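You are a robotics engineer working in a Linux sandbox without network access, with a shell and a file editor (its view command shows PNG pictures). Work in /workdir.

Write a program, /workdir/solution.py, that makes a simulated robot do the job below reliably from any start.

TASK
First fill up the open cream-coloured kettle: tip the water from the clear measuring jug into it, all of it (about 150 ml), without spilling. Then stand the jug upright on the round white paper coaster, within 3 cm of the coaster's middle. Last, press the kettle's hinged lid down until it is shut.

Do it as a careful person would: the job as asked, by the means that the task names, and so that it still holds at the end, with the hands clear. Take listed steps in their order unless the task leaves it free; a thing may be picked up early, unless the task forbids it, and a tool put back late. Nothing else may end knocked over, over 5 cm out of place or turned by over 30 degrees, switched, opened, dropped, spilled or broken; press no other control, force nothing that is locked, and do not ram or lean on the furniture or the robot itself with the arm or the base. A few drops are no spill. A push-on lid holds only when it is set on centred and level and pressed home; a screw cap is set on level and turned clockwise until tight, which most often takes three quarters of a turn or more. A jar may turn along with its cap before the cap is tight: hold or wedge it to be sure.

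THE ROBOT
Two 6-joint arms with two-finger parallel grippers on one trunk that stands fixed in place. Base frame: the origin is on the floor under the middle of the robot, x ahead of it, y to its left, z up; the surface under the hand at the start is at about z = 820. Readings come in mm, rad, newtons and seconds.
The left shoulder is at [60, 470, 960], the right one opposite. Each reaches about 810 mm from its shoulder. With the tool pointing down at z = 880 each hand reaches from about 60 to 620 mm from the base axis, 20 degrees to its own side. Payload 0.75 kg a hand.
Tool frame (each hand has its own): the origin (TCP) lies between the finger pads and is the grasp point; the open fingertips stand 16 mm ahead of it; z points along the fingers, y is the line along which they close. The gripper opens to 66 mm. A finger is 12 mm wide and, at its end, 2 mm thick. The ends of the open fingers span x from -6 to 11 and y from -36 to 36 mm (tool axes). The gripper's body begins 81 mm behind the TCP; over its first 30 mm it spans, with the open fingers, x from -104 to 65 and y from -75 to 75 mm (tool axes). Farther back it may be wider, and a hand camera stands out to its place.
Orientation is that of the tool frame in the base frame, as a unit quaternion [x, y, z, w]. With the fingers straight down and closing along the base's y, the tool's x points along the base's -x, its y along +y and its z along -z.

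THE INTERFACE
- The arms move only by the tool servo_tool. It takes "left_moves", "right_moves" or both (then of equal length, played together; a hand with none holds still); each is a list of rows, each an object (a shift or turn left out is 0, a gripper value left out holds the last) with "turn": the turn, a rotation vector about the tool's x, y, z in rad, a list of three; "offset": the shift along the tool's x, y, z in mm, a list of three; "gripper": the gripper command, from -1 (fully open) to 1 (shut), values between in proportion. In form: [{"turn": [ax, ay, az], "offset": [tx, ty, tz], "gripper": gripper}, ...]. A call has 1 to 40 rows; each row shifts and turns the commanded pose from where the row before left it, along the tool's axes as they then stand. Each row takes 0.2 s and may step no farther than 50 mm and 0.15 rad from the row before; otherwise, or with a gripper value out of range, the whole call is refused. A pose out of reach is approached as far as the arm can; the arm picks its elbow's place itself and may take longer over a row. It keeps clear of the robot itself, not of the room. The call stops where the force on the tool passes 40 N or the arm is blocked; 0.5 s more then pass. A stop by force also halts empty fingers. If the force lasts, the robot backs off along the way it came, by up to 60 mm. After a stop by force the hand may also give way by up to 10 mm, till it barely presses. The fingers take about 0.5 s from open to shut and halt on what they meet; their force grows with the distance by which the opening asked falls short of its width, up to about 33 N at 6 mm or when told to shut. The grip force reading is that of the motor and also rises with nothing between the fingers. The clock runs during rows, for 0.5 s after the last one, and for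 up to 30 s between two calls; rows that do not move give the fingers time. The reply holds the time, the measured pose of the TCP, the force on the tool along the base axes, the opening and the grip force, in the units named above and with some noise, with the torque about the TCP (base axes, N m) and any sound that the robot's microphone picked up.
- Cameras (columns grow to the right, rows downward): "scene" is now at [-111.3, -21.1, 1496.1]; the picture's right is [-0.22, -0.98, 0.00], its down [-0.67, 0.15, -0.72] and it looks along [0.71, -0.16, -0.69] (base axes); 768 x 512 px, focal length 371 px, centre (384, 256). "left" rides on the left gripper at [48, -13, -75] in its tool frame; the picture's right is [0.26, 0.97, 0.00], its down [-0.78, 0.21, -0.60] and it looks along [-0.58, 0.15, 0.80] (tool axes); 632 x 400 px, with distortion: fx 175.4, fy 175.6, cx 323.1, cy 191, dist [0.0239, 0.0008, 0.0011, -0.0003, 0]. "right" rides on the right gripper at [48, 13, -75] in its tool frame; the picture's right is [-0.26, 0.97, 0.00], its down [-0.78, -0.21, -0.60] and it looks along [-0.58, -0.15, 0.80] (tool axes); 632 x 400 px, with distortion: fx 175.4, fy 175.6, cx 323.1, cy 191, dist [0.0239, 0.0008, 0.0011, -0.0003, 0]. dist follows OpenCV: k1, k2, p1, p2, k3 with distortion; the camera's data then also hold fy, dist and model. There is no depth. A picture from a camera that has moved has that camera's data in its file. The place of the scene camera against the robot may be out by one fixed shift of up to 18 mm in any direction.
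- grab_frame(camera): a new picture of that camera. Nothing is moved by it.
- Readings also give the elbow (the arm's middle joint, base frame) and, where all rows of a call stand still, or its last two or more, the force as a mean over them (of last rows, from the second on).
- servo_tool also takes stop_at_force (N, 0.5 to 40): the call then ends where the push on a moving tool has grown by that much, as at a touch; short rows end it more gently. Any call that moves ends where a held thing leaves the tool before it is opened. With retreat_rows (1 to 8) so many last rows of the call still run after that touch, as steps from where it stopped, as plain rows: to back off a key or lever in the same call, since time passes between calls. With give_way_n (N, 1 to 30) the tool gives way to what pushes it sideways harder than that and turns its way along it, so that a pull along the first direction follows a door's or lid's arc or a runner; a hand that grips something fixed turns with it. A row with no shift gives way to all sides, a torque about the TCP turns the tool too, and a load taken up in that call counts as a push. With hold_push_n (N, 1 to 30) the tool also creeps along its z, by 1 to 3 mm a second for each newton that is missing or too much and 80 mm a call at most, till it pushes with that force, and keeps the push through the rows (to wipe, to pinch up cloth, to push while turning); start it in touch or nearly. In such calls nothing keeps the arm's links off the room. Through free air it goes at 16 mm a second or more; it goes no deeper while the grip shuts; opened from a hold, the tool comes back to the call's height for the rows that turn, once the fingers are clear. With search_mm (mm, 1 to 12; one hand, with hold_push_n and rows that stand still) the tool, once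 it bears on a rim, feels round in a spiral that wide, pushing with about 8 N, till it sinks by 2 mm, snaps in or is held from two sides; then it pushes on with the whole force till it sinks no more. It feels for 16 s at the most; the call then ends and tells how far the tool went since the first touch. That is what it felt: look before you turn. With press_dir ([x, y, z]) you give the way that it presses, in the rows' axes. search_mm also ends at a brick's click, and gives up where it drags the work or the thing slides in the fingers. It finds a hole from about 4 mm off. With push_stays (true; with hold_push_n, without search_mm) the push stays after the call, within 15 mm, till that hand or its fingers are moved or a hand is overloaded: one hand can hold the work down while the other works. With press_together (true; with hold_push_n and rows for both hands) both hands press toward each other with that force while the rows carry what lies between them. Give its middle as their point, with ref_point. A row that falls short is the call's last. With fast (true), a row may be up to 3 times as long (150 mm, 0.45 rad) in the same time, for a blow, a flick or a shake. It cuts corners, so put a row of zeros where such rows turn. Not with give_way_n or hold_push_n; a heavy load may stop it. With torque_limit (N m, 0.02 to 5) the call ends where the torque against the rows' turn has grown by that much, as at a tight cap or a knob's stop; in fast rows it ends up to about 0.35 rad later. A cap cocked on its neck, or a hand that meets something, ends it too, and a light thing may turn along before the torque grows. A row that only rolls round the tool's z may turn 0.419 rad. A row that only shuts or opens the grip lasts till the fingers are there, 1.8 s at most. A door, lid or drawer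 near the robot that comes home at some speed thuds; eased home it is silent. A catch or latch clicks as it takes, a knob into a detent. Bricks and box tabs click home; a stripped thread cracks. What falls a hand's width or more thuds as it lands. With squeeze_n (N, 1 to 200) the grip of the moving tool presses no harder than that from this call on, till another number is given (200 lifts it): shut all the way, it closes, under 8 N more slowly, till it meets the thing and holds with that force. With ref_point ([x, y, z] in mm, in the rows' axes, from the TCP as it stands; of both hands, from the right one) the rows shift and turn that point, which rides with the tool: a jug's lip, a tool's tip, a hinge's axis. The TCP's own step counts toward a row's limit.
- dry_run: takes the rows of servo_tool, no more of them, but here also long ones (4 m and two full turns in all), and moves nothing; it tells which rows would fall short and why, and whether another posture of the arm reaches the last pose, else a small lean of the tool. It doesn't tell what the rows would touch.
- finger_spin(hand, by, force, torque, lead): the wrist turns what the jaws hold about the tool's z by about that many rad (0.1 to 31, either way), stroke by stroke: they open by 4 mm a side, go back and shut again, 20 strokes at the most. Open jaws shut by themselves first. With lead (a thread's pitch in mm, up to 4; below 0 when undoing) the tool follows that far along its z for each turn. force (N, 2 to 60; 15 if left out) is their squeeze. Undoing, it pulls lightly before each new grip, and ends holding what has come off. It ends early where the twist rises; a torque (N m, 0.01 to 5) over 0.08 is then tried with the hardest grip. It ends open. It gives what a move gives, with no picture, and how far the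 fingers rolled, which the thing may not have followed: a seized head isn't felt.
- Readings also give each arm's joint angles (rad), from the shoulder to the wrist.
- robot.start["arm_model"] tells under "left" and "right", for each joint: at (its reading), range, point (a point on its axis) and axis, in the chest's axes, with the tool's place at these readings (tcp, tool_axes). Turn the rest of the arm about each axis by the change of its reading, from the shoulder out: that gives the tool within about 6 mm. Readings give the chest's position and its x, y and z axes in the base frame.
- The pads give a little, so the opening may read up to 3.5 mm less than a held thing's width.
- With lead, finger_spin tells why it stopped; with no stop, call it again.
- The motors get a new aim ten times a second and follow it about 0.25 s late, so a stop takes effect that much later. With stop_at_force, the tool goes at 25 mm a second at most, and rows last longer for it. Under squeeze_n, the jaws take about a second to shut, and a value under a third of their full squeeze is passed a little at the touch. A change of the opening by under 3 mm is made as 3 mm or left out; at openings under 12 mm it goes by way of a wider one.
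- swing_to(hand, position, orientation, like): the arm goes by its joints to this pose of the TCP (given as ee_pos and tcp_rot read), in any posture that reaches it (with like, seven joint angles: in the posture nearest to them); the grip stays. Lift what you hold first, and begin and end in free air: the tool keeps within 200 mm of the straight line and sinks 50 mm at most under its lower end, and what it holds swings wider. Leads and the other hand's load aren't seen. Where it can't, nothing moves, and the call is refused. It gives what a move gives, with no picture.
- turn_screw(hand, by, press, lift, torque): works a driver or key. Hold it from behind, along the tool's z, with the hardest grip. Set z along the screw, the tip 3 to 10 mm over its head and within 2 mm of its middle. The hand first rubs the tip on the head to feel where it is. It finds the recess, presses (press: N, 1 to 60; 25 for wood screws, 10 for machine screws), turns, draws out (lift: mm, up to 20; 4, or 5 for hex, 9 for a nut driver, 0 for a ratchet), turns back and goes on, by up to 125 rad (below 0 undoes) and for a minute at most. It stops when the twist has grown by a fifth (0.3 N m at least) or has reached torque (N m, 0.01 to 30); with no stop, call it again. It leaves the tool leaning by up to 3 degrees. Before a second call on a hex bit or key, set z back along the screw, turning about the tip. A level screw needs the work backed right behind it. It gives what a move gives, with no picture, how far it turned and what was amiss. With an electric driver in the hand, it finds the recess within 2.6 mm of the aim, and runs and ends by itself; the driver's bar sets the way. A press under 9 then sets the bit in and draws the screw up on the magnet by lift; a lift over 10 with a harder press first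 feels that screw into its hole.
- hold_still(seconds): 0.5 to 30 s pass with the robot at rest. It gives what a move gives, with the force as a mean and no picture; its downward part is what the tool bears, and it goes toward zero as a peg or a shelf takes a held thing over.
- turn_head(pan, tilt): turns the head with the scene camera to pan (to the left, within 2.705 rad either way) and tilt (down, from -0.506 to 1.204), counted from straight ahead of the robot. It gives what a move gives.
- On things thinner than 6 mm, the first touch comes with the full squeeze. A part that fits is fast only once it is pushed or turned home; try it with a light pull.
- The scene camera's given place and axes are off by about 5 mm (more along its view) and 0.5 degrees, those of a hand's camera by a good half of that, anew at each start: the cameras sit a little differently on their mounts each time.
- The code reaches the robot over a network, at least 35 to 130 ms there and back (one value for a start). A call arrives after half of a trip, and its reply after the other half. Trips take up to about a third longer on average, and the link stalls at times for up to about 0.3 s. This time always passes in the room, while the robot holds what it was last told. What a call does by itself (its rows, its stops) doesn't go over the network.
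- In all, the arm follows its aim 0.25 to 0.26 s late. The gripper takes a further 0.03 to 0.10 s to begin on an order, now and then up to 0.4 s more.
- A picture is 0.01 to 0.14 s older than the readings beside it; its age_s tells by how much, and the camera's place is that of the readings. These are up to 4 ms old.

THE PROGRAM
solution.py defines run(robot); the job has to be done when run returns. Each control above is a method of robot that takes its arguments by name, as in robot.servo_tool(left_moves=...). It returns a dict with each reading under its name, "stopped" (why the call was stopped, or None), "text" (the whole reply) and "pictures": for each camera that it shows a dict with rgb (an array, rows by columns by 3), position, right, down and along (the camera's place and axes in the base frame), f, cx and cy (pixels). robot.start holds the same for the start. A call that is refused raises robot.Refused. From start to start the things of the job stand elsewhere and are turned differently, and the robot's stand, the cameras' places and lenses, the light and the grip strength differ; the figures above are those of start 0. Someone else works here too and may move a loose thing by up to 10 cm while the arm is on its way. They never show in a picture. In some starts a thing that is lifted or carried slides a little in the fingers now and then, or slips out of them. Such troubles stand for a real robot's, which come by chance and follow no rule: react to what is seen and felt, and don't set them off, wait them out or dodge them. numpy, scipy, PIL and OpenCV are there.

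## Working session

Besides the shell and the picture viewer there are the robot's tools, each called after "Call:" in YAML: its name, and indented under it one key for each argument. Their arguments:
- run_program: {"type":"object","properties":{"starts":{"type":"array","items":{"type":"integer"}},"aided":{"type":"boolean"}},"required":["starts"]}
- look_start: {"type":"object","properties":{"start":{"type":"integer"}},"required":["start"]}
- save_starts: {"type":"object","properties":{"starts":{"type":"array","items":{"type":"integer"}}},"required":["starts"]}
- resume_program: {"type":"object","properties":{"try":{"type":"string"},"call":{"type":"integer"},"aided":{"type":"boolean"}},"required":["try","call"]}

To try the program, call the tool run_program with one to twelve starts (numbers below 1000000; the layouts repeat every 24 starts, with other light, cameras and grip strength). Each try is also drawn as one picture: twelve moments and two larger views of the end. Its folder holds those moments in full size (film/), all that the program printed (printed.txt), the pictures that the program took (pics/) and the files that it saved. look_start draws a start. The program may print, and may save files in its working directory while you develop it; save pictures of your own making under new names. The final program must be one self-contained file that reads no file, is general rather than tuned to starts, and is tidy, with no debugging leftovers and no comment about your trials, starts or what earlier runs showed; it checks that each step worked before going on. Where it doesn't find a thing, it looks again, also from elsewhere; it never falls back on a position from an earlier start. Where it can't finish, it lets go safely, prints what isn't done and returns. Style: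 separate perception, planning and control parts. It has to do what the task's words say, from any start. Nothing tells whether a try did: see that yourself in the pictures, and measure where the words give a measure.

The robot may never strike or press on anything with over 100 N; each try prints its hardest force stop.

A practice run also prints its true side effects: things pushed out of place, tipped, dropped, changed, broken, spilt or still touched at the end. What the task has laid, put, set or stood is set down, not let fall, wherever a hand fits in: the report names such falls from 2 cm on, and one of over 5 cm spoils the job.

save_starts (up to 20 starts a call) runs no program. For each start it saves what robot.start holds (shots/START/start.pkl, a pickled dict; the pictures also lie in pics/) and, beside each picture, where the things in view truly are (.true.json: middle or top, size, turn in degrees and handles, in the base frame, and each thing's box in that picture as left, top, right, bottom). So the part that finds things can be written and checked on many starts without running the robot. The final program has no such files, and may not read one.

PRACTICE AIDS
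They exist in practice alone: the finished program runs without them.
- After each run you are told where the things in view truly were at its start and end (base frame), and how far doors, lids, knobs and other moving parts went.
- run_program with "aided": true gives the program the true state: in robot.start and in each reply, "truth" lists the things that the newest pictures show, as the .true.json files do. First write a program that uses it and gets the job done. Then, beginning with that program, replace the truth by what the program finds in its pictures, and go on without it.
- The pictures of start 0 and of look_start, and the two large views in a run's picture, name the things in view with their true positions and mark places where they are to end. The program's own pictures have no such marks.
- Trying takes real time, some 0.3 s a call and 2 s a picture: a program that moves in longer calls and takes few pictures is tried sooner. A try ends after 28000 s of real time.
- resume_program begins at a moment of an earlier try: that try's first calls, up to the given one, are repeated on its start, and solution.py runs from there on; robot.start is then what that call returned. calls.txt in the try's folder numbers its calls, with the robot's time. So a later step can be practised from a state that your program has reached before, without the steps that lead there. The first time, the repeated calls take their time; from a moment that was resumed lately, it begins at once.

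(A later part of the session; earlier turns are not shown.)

```bash
cd /workdir && cat build.sh && wc -l src/*.py dev/*.py && cat src/a_geom.py src/b_shapes.py
```

```text
#!/bin/sh
cd /workdir
if [ "$1" = dev ]; then cat src/[a-z]_*.py dev/aid.py dev/trace.py > solution.py; else cat src/[a-z]_*.py > solution.py; fi
python3 -m py_compile solution.py && rm -rf __pycache__
   124 src/a_geom.py
    98 src/b_shapes.py
   452 src/c_see.py
   474 src/d_plan.py
   116 src/e_ctrl.py
   369 src/f_job.py
    31 dev/aid.py
    11 dev/crop.py
    18 dev/e1.py
    27 dev/e2.py
    63 dev/e3.py
    20 dev/e4.py
    80 dev/e5.py
    12 dev/e6.py
    13 dev/e7.py
    23 dev/feas.py
    15 dev/fitv.py
    63 dev/geo.py
    56 dev/kin.py
    20 dev/lagj.py
    34 dev/ld.py
    14 dev/mont.py
     9 dev/p1.py
    17 dev/p2.py
    19 dev/p3.py
     9 dev/p4.py
    12 dev/p5.py
    16 dev/p6.py
    11 dev/p7.py
    14 dev/show.py
     9 dev/summ.py
    15 dev/t1.py
    15 dev/t2.py
    16 dev/t3.py
    13 dev/t4.py
    63 dev/trace.py
    13 dev/v1.py
    38 dev/vis.py
    78 dev/xlib.py
  2500 total
"""Fill the kettle from the measuring jug, stand the jug on the coaster, shut the kettle's lid.

Lengths are in mm and angles in rad; poses are 4 x 4 matrices in the base frame.
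The parts are: shapes of the things, perception, planning, control, and the job itself.
"""
import itertools
from collections import namedtuple
from functools import partial

import cv2
import numpy as np
from scipy.spatial.transform import Rotation

# ======================================================================================
# Poses
# ======================================================================================

DEG = np.pi / 180
UP = np.array([0.0, 0.0, 1.0])


def shift(v):
    """Pose(s) that shift by v."""
    v = np.asarray(v, float)
    pose = np.tile(np.eye(4), v.shape[:-1] + (1, 1))
    pose[..., :3, 3] = v
    return pose


def turn(axis, angle):
    """Pose(s) that turn about the axis 0, 1 or 2."""
    angle = np.asarray(angle, float)
    pose = np.tile(np.eye(4), angle.shape + (1, 1))
    i, j = (axis + 1) % 3, (axis + 2) % 3
    pose[..., i, i] = pose[..., j, j] = np.cos(angle)
    pose[..., j, i] = np.sin(angle)
    pose[..., i, j] = -np.sin(angle)
    return pose


def twist(v):
    """Pose(s) from a shift and a rotation vector, six numbers each."""
    v = np.asarray(v, float)
    pose = shift(v[..., :3])
    pose[..., :3, :3] = Rotation.from_rotvec(v[..., 3:].reshape(-1, 3)).as_matrix().reshape(v.shape[:-1] + (3, 3))
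    return pose


def untwist(pose):
    rotvec = Rotation.from_matrix(pose[..., :3, :3].reshape(-1, 3, 3)).as_rotvec()
    return np.concatenate([place(pose), rotvec.reshape(pose.shape[:-2] + (3,))], -1)


def place(pose):
    return pose[..., :3, 3]


def heading(pose):
    return np.arctan2(pose[..., 1, 0], pose[..., 0, 0])


def lean(pose):
    return np.arccos(np.clip(pose[..., 2, 2], -1, 1))


def inverse(pose):
    return np.linalg.inv(pose)


def apply(pose, points):
    """Points (n x 3) under pose(s)."""
    return points @ np.swapaxes(pose[..., :3, :3], -1, -2) + pose[..., None, :3, 3]


def vec(x, y, z):
    return np.stack(np.broadcast_arrays(x, y, z), -1).astype(float)


def toward(azimuth):
    return vec(np.cos(azimuth), np.sin(azimuth), 0)


def norm(v):
    return np.sqrt((v * v).sum(-1))


def unit(v):
    return v / (norm(v)[..., None] + 1e-9)


def wrap(angle):
    return (angle + np.pi) % (2 * np.pi) - np.pi


def standing(x, y, yaw, z):
    return shift(vec(x, y, z)) @ turn(2, yaw)


def pointing(azimuth, dip, roll=0.0):
    """Tool turned to point along an azimuth, dipped below the level, its camera underneath at roll 0."""
    return turn(2, azimuth) @ turn(1, np.pi / 2 + dip) @ turn(2, roll)


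def gap_between(pose, goal):
    """Shift and turn, in the base axes, that take a pose to the goal."""
    return np.r_[place(goal) - place(pose), Rotation.from_matrix(goal[:3, :3] @ pose[:3, :3].T).as_rotvec()]


def nudged(poses, by):
    """Poses shifted and turned about their own origins, in the base axes."""
    change = twist(by)
    result = np.array(np.broadcast_arrays(poses, change)[0])
    result[..., :3, :3] = change[..., :3, :3] @ poses[..., :3, :3]
    result[..., :3, 3] += place(change)
    return result


def blend(a, b, count):
    """Poses on the straight way from a (left out) to b; a and b may be stacks of poses."""
    share = np.arange(1, count + 1)[:, None] / count
    spin = untwist(inverse(a) @ b)[..., None, :] * share * [0, 0, 0, 1, 1, 1]
    poses = a[..., None, :, :] @ twist(spin)
    poses[..., :3, 3] = place(a)[..., None, :] + share * (place(b) - place(a))[..., None, :]
    return poses


# ======================================================================================
# Shapes of the things
# ======================================================================================

COUNTER = 820.0

# A tapered wall, drawn out to a spout that points along x; spout_width is an angle.
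Wall = namedtuple("Wall", "foot top height spout spout_width spout_start")
# A bar bent through corners (x, z); its section is an ellipse with these half axes.
Bar = namedtuple("Bar", "corners bend thick wide")

# Jug: origin in the middle of its foot, x toward the spout.
JUG = Wall(49.0, 59.5, 145.0, 14.5, 0.35, 99.0)
JUG_HANDLE = Bar(((-58.0, 132.5), (-93.0, 129.0), (-93.0, 26.0)), 16.0, 5.2, 9.0)
JUG_LIP = np.array([JUG.top + JUG.spout, 0.0, JUG.height])
HANDLE_X = JUG_HANDLE.corners[1][0]

# Kettle: origin in the middle of its foot, x toward the spout.
KETTLE = Wall(80.0, 59.0, 196.0, 20.0, 0.29, 140.0)
KETTLE_HANDLE = Bar(((-60.0, 182.5), (-122.0, 182.5), (-130.0, 51.0), (-68.0, 36.0)), 28.0, 10.6, 11.2)
KETTLE_MOUTH, BAND_HEIGHT, BAND_RADIUS = 56.0, 17.0, 76.5
HINGE = np.array([-61.5, 0.0, 199.0])
LID_OPEN, LID_LENGTH, LID_RADIUS, LID_THICK, KNOB = 82 * DEG, 101.5, 56.5, 5.0, 74.0

COASTER_RADIUS = 48.0

# Cuts through a finger: the tool's z, and the spans in x and outward from its gripping face.
FINGER_SECTIONS = ((17, (-6, 8), (0, 2)), (-35, (-22, 20), (2, 22)), (-52, (-28, 27), (3, 25)), (-70, (-20, 18), (4, 26)))


def wall_points(wall, angle, z):
    rise = np.clip((z - wall.spout_start) / (wall.height - wall.spout_start), 0, 1)
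    radius = (wall.foot + (wall.top - wall.foot) * z / wall.height
              + wall.spout * rise ** 2 * np.exp(-(wrap(angle) / wall.spout_width) ** 2))
    return vec(radius * np.cos(angle), radius * np.sin(angle), z)


def bar_points(bar):
    """Rings of points round a bar, whose far end is rounded."""
    corners = np.insert(np.array(bar.corners), 1, 0, axis=1)
    t = np.linspace(0, 1, 7)[:, None]
    line = [corners[:1]]
    for before, corner, after in zip(corners, corners[1:], corners[2:]):
        line.append(corner + bar.bend * ((1 - t) ** 2 * unit(before - corner) + t ** 2 * unit(after - corner)))
    line = np.concatenate(line + [corners[-1:]])
    length = np.r_[0, np.cumsum(norm(np.diff(line, axis=0)))]
    to_end = np.r_[np.linspace(length[-1], 8, int(length[-1] / 4.5)), 4, 1.5, 0.2]
    line = np.stack([np.interp(length[-1] - to_end, length, c) for c in line.T], -1)
    across = np.cross(unit(np.gradient(line, axis=0)), [0, 1, 0])[:, None]
    angle = np.arange(20)[:, None] * np.pi / 10
    section = bar.thick * np.cos(angle) * across + bar.wide * np.sin(angle) * np.array([0, 1, 0])
    return line[:, None] + np.sqrt(1 - np.maximum(1 - to_end / 8, 0) ** 2)[:, None, None] * section


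def lid_frame(opening):
    """The lid in the kettle's frame: origin on the hinge, x toward its free edge, z out of its top."""
    return shift(HINGE) @ turn(1, -opening)


def from_segment(points, a, b):
    a, b = np.asarray(a, float), np.asarray(b, float)
    along = np.clip((points - a) @ (b - a) / ((b - a) @ (b - a)), 0, 1)
    return norm(points - a - along[..., None] * (b - a))


def from_prism(across, along):
    """Distance from a solid, given the signed distances from its side and from its ends."""
    return np.hypot(np.maximum(across, 0), np.maximum(along, 0)) + np.minimum(np.maximum(across, along), 0)


def from_wall(points, wall):
    z = points[..., 2]
    radius = wall.foot + (wall.top - wall.foot) * np.clip(z / wall.height, 0, 1)
    return from_prism(np.hypot(points[..., 0], points[..., 1]) - radius, z - wall.height)


def from_bar(points, bar):
    corners = np.insert(np.array(bar.corners), 1, 0, axis=1)
    return np.minimum.reduce([from_segment(points, a, b) for a, b in zip(corners, corners[1:])]) - bar.wide


def from_lid(points, opening=LID_OPEN):
    p = apply(inverse(lid_frame(opening)), points)
    outline = np.maximum(np.hypot(p[..., 0] + HINGE[0], p[..., 1]) - LID_RADIUS, p[..., 0] - LID_LENGTH)
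    return np.minimum(from_prism(outline, np.abs(p[..., 2] - 2) - LID_THICK), norm(p - [KNOB, 0, 18]) - 13)


def from_kettle_body(points):
    spout = from_segment(points, (52, 0, 184), (70, 0, 187)) - 9
    switch = from_segment(points, (-40, 68, 22), (-60, 104, 22)) - 16
    return np.minimum.reduce([from_wall(points, KETTLE), from_bar(points, KETTLE_HANDLE), spout, switch])


def from_jug(points):
    spout = from_segment(points, (50, 0, 120), (66, 0, 138)) - 10
    return np.minimum.reduce([from_wall(points, JUG), from_bar(points, JUG_HANDLE), spout])
```

```bash
cd /workdir && cat src/c_see.py
```

```text
# ======================================================================================
# Perception: pictures, and outlines matched to their edges
# ======================================================================================

class View:
    """A picture with its camera, and maps of its edges."""

    def __init__(self, picture):
        self.pose = np.eye(4)
        self.pose[:3] = np.transpose([picture[key] for key in ("right", "down", "along", "position")])
        self.focal = picture["f"], picture.get("fy", picture["f"])
        self.centre = picture["cx"] - 0.5, picture["cy"] - 0.5
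        self.dist = picture.get("dist")
        red, green, blue = np.moveaxis(cv2.GaussianBlur(picture["rgb"].astype(np.float32), (0, 0), 0.7), -1, 0)
        level = (red + green + blue) / 3 + 20
        self.tones = {"dark": -np.log(level),
                      "cool": cv2.GaussianBlur((2 * blue - red - green) / level, (0, 0), 0.7),
                      "green": cv2.GaussianBlur((green - red) / level, (0, 0), 0.7)}
        self.clear = np.ones(level.shape, np.uint8)
        self.maps = {}

    def pixels(self, points, pose=np.eye(4)):
        """Columns and rows at which the points of a thing at this pose, or at these poses, show."""
        relative = (inverse(self.pose) @ pose).astype(np.float32)
        x, y, z = np.moveaxis(relative[..., :3, :3] @ points.T.astype(np.float32) + relative[..., :3, 3:], -2, 0)
        z = np.maximum(z, 0.3 * np.maximum(np.abs(x), np.abs(y)) + 1e-3)
        x, y = x / z, y / z
        if self.dist is not None:
            k1, k2, p1, p2, k3 = map(float, self.dist)
            r = np.minimum(x * x + y * y, 6)
            grow = 1 + r * (k1 + r * (k2 + r * k3)) + 2 * (p1 * y + p2 * x)
            x, y = x * grow + p2 * r, y * grow + p1 * r
        return self.focal[0] * x + self.centre[0], self.focal[1] * y + self.centre[1]

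    def sample(self, image, points, pose=np.eye(4)):
        return read(image, *self.pixels(points, pose))

    def hide(self, corners):
        """Mark the part of the picture that a convex body with these corners covers."""
        hull = cv2.convexHull(np.transpose(self.pixels(corners)).astype(np.int32))
        cv2.fillConvexPoly(self.clear, hull, 0)
        cv2.polylines(self.clear, [hull], True, 0, 9)

    def hide_balls(self, middles, radii):
        depths = apply(inverse(self.pose), middles)[:, 2]
        for column, row, depth, radius in zip(*self.pixels(middles), depths, radii):
            if depth > radius:
                cv2.circle(self.clear, (int(column), int(row)), int(self.focal[0] * radius / depth), 0, -1)

    def edges(self, tone, blur):
        """Four channels: the doubled direction of any edge, and the direction in which the tone grows."""
        if (tone, blur) not in self.maps:
            self.maps[tone, blur] = (cv2.GaussianBlur(self.edges(tone, 0), (0, 0), blur) * (1 + blur * blur) ** 0.5
                                     if blur else self.sharp_edges(tone))
        return self.maps[tone, blur]

    def sharp_edges(self, tone):
        slopes = {name: (cv2.Scharr(image, -1, 1, 0) + 1j * cv2.Scharr(image, -1, 0, 1)) / (32 * FAINT_EDGE[name])
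                  for name, image in self.tones.items()}

        def strength_nearby(energy):
            return 1 + (energy + cv2.dilate(energy, np.ones((3, 3)))) / 2

        any_edge = sum(s * s for s in slopes.values()) / strength_nearby(sum(np.abs(s) ** 2 for s in slopes.values()))
        growth = slopes[tone] * np.abs(slopes[tone]) / strength_nearby(np.abs(slopes[tone]) ** 2)
        maps = np.stack([any_edge.real, any_edge.imag, growth.real, growth.imag], -1)
        return (maps * self.clear[..., None]).astype(np.float32)


FAINT_EDGE = {"dark": 0.02, "cool": 0.02, "green": 0.02}       # change of a tone per pixel


def hand_view(picture, tool, opening):
    """The view of a hand's camera, without what its own fingers cover."""
    view = View(picture)
    for side in (-1, 1):
        corners = [(x, side * (opening / 2 + y), z) for z, xs, ys in FINGER_SECTIONS for x in xs for y in ys]
        view.hide(apply(tool, np.array(corners, float)))
    return view


def field_of(view, tool):
    """For a hand's view at this tool pose: a function that tells which points would show from other tool poses."""
    return lambda tools, points: view.sample(view.clear, points, tool @ inverse(tools)) > 0


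def read(image, columns, rows):
    """An image's values between its pixels; 0 outside."""
    flat = [np.asarray(a, np.float32).reshape(-1, a.shape[-1]) for a in (columns, rows)]
    return cv2.remap(image, *flat, cv2.INTER_LINEAR).reshape(columns.shape + image.shape[2:])


# Short strokes of an outline: their ends, a point on their inner side, and how much each counts
# as an edge of any kind and as one toward whose inner side the thing's tone grows.
Strokes = namedtuple("Strokes", "start end inner weights")


def strokes(line, inner, plain, toned, keep=True):
    count = len(line) - 1
    weights = np.stack([np.broadcast_to(w, count) for w in (plain, toned)], -1)
    keep = np.broadcast_to(keep, count)
    return Strokes(line[:-1][keep], line[1:][keep], np.broadcast_to(inner, line.shape)[1:][keep], weights[keep])


def gather(parts):
    return Strokes(*(np.concatenate(field) for field in zip(*parts)))


def silhouette(rings, eye, plain, toned):
    """Strokes where the lines of sight graze a surface that is given as rings of points."""
    normals = np.cross(np.roll(rings, -1, 1) - np.roll(rings, 1, 1), np.gradient(rings, axis=0))
    facing = (unit(normals) * (eye - rings)).sum(-1)
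    following = np.roll(facing, -1, 1)
    index, parts = np.arange(len(rings)), []
    for sign in (1, -1):
        crossing = (sign * facing > 0) & (sign * following <= 0)
        at = crossing.argmax(1)
        share = (facing / (facing - following + 1e-9))[index, at, None]
        line = (1 - share) * rings[index, at] + share * np.roll(rings, -1, 1)[index, at]
        found = crossing.any(1)
        keep = found[1:] & found[:-1] & (norm(np.diff(line, axis=0)) < 25)
        parts.append(strokes(line, rings.mean(1), plain, toned, keep))
    return gather(parts)


ROUND = np.linspace(-np.pi, np.pi, 61)


def wall_rings(wall, low):
    return wall_points(wall, ROUND[None, :-1], np.linspace(low, wall.height, 22)[:, None])


def faces_eye(wall, z, eye):
    """For each stroke round a wall at this height, whether the wall's outside faces the eye."""
    angle = ROUND[1:] - np.pi / 60
    normals = toward(angle) - (wall.top - wall.foot) / wall.height * UP
    return (normals * (eye - wall_points(wall, angle, z))).sum(-1) > 0


def jug_body_outline(eye):
    parts = [silhouette(wall_rings(JUG, 5), eye, 0.5, 0.5)]
    for z, end_faces_eye, weight_within in ((1.0, eye[2] < 0, 0.1), (JUG.height, eye[2] > JUG.height, 0.5)):
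        outermost = faces_eye(JUG, z, eye) != end_faces_eye
        parts.append(strokes(wall_points(JUG, ROUND, z), z * UP, np.where(outermost, 0.5, weight_within), 0.5 * outermost))
    return gather(parts)


def jug_outline(eye):
    return gather([jug_body_outline(eye), silhouette(bar_points(JUG_HANDLE), eye, 0.5, 0.5)])


def kettle_body_outline(eye):
    near, mouth_shows = faces_eye(KETTLE, 0, eye), eye[2] > KETTLE.height + 10
    return gather([silhouette(wall_rings(KETTLE, BAND_HEIGHT), eye, 0.5, 0),
                   strokes(BAND_RADIUS * toward(ROUND), 30 * UP, 0.1, 0.9, near),
                   strokes(wall_points(KETTLE, ROUND, BAND_HEIGHT), wall_points(KETTLE, ROUND, -20), 0.1, 0.9, near),
                   strokes(wall_points(KETTLE, ROUND, KETTLE.height), KETTLE.height * UP, 0.3, 0.7 * mouth_shows)])


def lid_outline(eye, opening):
    x, y = np.minimum(LID_RADIUS * np.cos(ROUND) - HINGE[0], LID_LENGTH), LID_RADIUS * np.sin(ROUND)
    top, underside = (apply(lid_frame(opening), vec(x, y, z)) for z in (LID_THICK, -2))
    middle, normal = top.mean(0), lid_frame(opening)[:3, 2]
    top_outermost = (((top[1:] - middle) * (eye - top[1:])).sum(-1) > 0) != (normal @ (eye - middle) > 0)
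    return gather([strokes(top, middle - 4 * normal, 0.2, 0.6, top_outermost),
                   strokes(underside, middle - 4 * normal, 0.2, 0.6, ~top_outermost)])


def kettle_outline(eye, opening):
    return gather([kettle_body_outline(eye), silhouette(bar_points(KETTLE_HANDLE), eye, 0.2, 0.8), lid_outline(eye, opening)])


def coaster_outline(eye):
    return strokes(COASTER_RADIUS * toward(ROUND), np.zeros(3), 0.4, 0.6)


def from_opaque_kettle(points, opening):
    return np.minimum.reduce([from_wall(points, KETTLE), from_bar(points, KETTLE_HANDLE) + 5, from_lid(points, opening)])


# How a thing looks: its outline from an eye, the nearly round part of that, the tone that is stronger within it,
# and the distance from its own opaque parts. The milky jug and the white coaster look cooler than the warm room.
Looks = namedtuple("Looks", "outline body tone opaque")
JUG_LOOKS = Looks(jug_outline, jug_body_outline, "cool", None)
COASTER_LOOKS = Looks(coaster_outline, coaster_outline, "cool", None)


def kettle_looks(opening):
    return Looks(partial(kettle_outline, opening=opening), kettle_body_outline, "dark",
                 partial(from_opaque_kettle, opening=opening))


def solid(distance, pose):
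    """The distance from a thing at this pose, for points in the base frame."""
    return lambda points: distance(apply(inverse(pose), points))


def in_sight(view, points, solids):
    """Which points show in the picture; solids are functions that give the distance from opaque things."""
    shown = view.sample(view.clear, points) > 0
    to_eye = place(view.pose) - points
    steps = np.minimum(np.cumsum(np.linspace(5, 20, 36)), norm(to_eye)[:, None])
    rays = points[:, None] + steps[..., None] * unit(to_eye)[:, None]
    for distance in solids:
        shown &= distance(rays).min(-1) > -2
    return shown


class Match:
    """Tells how well the outline of a thing near a given pose lies on the edges of a picture."""

    def __init__(self, view, looks, pose, solids=()):
        every = looks.outline(place(inverse(pose) @ view.pose))
        solids = list(solids) + ([solid(looks.opaque, pose)] if looks.opaque else [])
        shown = in_sight(view, apply(pose, (every.start + every.end) / 2), solids)
        start, end, inner = (np.dot([1, 1j], view.pixels(p, pose)) for p in every[:3])
        length = np.abs(end - start)
        inward = 1j * (end - start) / (length + 1e-6)
        inward *= np.sign(((inner - start) / inward).real)
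        plain, toned = every.weights.T * length
        shown[0] |= not shown.any()
        self.view, self.tone, self.points = view, looks.tone, ((every.start + every.end) / 2)[shown]
        self.pattern = np.stack([plain * (inward ** 2).real, plain * (inward ** 2).imag,
                                 toned * inward.real, toned * inward.imag], -1)[shown].astype(np.float32)
        self.length = (plain + toned)[shown].sum() + 1e-6
        self.share = self.length / (plain + toned).sum()

    def pixels(self, poses, blur=0):
        """The length of outline that lies on edges, for each pose."""
        values = self.view.sample(self.view.edges(self.tone, blur), self.points, poses)
        return values.reshape(values.shape[:-2] + (-1,)) @ self.pattern.ravel()

    def quality(self, poses, blur=0):
        return self.pixels(poses, blur) / self.length


def best_change(worth, spread, blurs, stiffness, size, near=None):
    """Differential evolution, from blurred to sharp edges, for the change that has most worth(changes, blur).

    A change as large as spread has to gain stiffness pixels of matched outline."""
    rng = np.random.default_rng(0)
    spread = np.asarray(spread, float)
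    crowd = rng.normal(size=(12 * size, len(spread))) * rng.uniform(0.3, 1.3, (12 * size, 1))
    crowd[0] = 0
    if near is not None:
        crowd = near / spread + 0.4 * crowd

    def value(changes, blur):
        return worth(changes * spread, blur) - stiffness * (changes ** 2).sum(1)

    for blur in blurs:
        values = value(crowd, blur)
        best = np.argsort(-values)[:size]
        crowd, values = crowd[best], values[best]
        for _ in range(3 * len(spread)):
            leaders = crowd[np.argsort(-values)[rng.integers(size // 4, size=size)]]
            one, another = crowd[rng.integers(size, size=(2, size))]
            trial = (crowd + rng.uniform(0, 0.8, (size, 1)) * (leaders - crowd) + rng.uniform(0.2, 0.8, (size, 1)) * (one - another)
                     + 0.01 * blur * rng.normal(size=crowd.shape))
            tried = value(trial, blur)
            better = tried > values
            crowd[better], values[better] = trial[better], tried[better]
    return crowd[values.argmax()] * spread


# ======================================================================================
# Perception: finding the things
# ======================================================================================

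Found = namedtuple("Found", "pose quality")
WORKPLACE = ((180, 860), (-520, 560))
SURE, LIKELY = 0.35, 0.24           # qualities of a match


def square(half, step):
    offsets = np.arange(-half, half + 1, step)
    return vec(offsets[:, None], offsets[None, :], 0).reshape(-1, 3)


def likely_places(view, looks, area, count):
    """Places on the counter where the round part of the thing matches best."""
    body = Looks(looks.body, None, looks.tone, None)
    places, worth = [], []
    for x, y in itertools.product(*(np.arange(low + 70, high + 70, 147) for low, high in area)):
        pose = standing(x, y, 0, COUNTER)
        match = Match(view, body, pose)
        places.append(place(pose) + square(70, 7))
        worth.append(match.quality(shift(places[-1]), 1.5) * match.share)
    places, worth = np.concatenate(places), np.concatenate(worth)
    for _ in range(count):
        best = places[worth.argmax()]
        worth[norm(places - best) < 40] = -1
        yield best


def stood(view, looks, pose, solids, spread=(6, 6, 0, 0.1)):
    """The best match near this pose of a thing that stands upright."""
    def moved(changes):
        return shift(changes[..., :3]) @ pose @ turn(2, changes[..., 3])

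    match = Match(view, looks, pose, solids)
    best = moved(best_change(lambda changes, blur: match.pixels(moved(changes), blur), spread, (1.5, 0.7), 2.0, 50))
    match = Match(view, looks, best, solids)
    return Found(best, match.quality(best, 0.7) * min(1, match.share / 0.6))


def search(view, looks, solids, area):
    """The best match anywhere in the area, in any heading, of a thing that stands upright on the counter."""
    found = []
    for spot in likely_places(view, looks, area, 4):
        tried = []
        for yaw in np.arange(24) * 15 * DEG:
            pose = shift(spot) @ turn(2, yaw)
            match = Match(view, looks, pose, solids)
            poses = shift(square(12, 4)) @ pose
            quality = match.quality(poses, 1.5) * min(1, match.share / 0.6)
            tried.append(Found(poses[quality.argmax()], quality.max()))
        found += sorted(tried, key=lambda f: -f.quality)[:2]
    found = [stood(view, looks, f.pose, solids) for f in sorted(found, key=lambda f: -f.quality)[:4]]
    return max(found, key=lambda f: f.quality)


def bare_counter(view, near):
    """A mask of the pixels that have the colour which the counter has round this place."""
    around = vec(near[0] + 60, near[1], COUNTER) + square(220, 10)
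    around = around[in_sight(view, around, ())]
    mask = view.clear > 0
    for tone, limit in (("cool", 0.09), ("green", 0.045), ("dark", 0.55)):
        mask &= np.abs(view.tones[tone] - np.median(view.sample(view.tones[tone], around))) < limit
    return mask.astype(np.uint8)


def is_white_disc(view, bare, pose, solids):
    """Whether a good part of a coaster at this pose shows, lighter and cooler than the bare counter round it."""
    disc = square(42, 6)
    inside, around = (apply(pose, points) for points in (disc[norm(disc) < 42], 62 * toward(ROUND)))
    inside_shows, around_shows = in_sight(view, inside, solids), in_sight(view, around, solids)
    if min(inside_shows.mean(), around_shows.mean()) < 0.3 or view.sample(bare, around[around_shows]).mean() < 0.7:
        return False
    dark, cool = (view.sample(view.tones[tone], inside[inside_shows])
                  - np.median(view.sample(view.tones[tone], around[around_shows])) for tone in ("dark", "cool"))
    return np.percentile(dark, 30) < -0.05 and np.percentile(dark, 85) < 0.25 and 0.05 < np.median(cool) < 0.25


def search_coaster(view, bare, solids, area):
    found = [stood(view, COASTER_LOOKS, shift(spot), solids, (5, 5, 0, 0))
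             for spot in likely_places(view, COASTER_LOOKS, area, 12)]
    white = [f for f in found if is_white_disc(view, bare, f.pose, solids)]
    return max(white + [Found(None, 0.0)], key=lambda f: f.quality)


def locate(views, looks, pose, pivot, doubt, solids=()):
    """The best match in all six freedoms near this pose; doubt is a shift and a turn about the pivot."""
    def moved(changes):
        return shift(pivot) @ twist(changes) @ shift(-pivot) @ pose

    def on_edges(changes, blur):
        return sum(match.pixels(moved(changes), blur) for match in matches)

    reach = doubt[0] + doubt[1] * (norm(place(pose) - pivot) + 60)
    pixels = max(view.focal[0] * reach / norm(place(view.pose) - place(pose)) for view in views)
    change = None
    for blurs in ([blur for blur in (8, 4, 2, 1) if blur < max(pixels / 2, 3)], (2, 1, 0.7)):
        matches = [Match(view, looks, pose if change is None else moved(change), solids) for view in views]
        length = sum(match.length for match in matches)
        change = best_change(on_edges, np.repeat(doubt, 3), blurs, 3 + length / 100, 120, change)
    return Found(moved(change), on_edges(change, 0.7) / max(length, 150))


def around(pose):
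    """The area within which someone may have moved a thing, or all of the workplace."""
    return WORKPLACE if pose is None else [(middle - 140, middle + 140) for middle in place(pose)[:2]]


def out_of_sight(view, looks, pose, solids):
    """Whether a thing may still stand at this pose, too much covered to be made out."""
    match = Match(view, looks, pose, solids)
    return match.share < 0.3 or match.quality(shift(square(4, 2)) @ pose, 0.7).max() > LIKELY


def track(view, looks, last, solids):
    """The pose of an upright thing that last stood at this one, if at any; None if it is lost."""
    found = Found(None, 0.0) if last is None else stood(view, looks, last, solids, (6, 6, 0, 0.04))
    if found.quality < SURE + 0.07:
        found = max(found, search(view, looks, solids, around(last)), key=lambda f: f.quality)
    if found.quality > SURE:
        return found.pose
    return last if last is not None and out_of_sight(view, looks, last, solids) else None


def track_coaster(view, bare, last, solids):
    found = search_coaster(view, bare, solids, around(last))
    if found.quality > SURE:
        return found.pose
    return last if last is not None and out_of_sight(view, COASTER_LOOKS, last, solids) else None


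def free_spots(view, bare, jug, coaster):
    """Places near the standing jug, its own first, that have bare counter all round."""
    spots = place(jug) + square(200, 40)
    spots = spots[np.argsort(norm(spots - place(jug)))]
    foot = square(72, 12)
    points = spots[:, None] + foot[norm(foot) <= 72]
    behind_jug = ~in_sight(view, points.reshape(-1, 3), [lambda p: solid(from_jug, jug)(p) - 12]).reshape(points.shape[:2])
    behind_jug &= norm(points - place(jug)) < 130
    free = (view.sample(bare, points.reshape(-1, 3)).reshape(points.shape[:2]) | behind_jug).mean(1) > 0.98
    if coaster is not None:
        free &= norm(spots - place(coaster)) > 120
    free[0] = True
    return spots[free][:30]


def moved(before, after):
    if before is None or after is None:
        return before is not after
    return norm(place(after) - place(before)) > 12 or abs(wrap(heading(after) - heading(before))) > 0.15


class World:
    """Where the things stand, as the scene camera shows them; a pose is None while it is not known."""

    def __init__(self):
        self.kettle = self.jug = self.coaster = self.spots = None
        self.opening = LID_OPEN
        self.camera_offset = np.zeros(3)

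    def kettle_solid(self):
        return [] if self.kettle is None else [solid(kettle_looks(self.opening).opaque, self.kettle)]

    def update(self, view, held_jug=None):
        """Follow the things in a view of the scene camera. Returns whether one of them has moved."""
        before = self.kettle, self.jug, self.coaster
        in_the_air = [] if held_jug is None else [solid(from_jug, held_jug)]
        self.kettle = track(view, kettle_looks(self.opening), self.kettle, in_the_air)
        if held_jug is None:
            self.jug = track(view, JUG_LOOKS, self.jug, self.kettle_solid())
        if self.kettle is not None:
            bare = bare_counter(view, place(self.kettle) + [0, 120, 0])
            on_counter = [] if self.jug is None else [solid(from_jug, self.jug)]
            self.coaster = track_coaster(view, bare, self.coaster, self.kettle_solid() + in_the_air + on_counter)
        return any(moved(*pair) for pair in zip(before, (self.kettle, self.jug, self.coaster)))

    def chart_counter(self, view):
        self.spots = free_spots(view, bare_counter(view, place(self.jug) - [0, 120, 0]), self.jug, self.coaster)

    def correct_camera(self, by):
        self.camera_offset = self.camera_offset + by
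        self.spots = self.spots + by
        self.kettle, self.jug, self.coaster = (pose if pose is None else shift(by) @ pose
                                               for pose in (self.kettle, self.jug, self.coaster))
```

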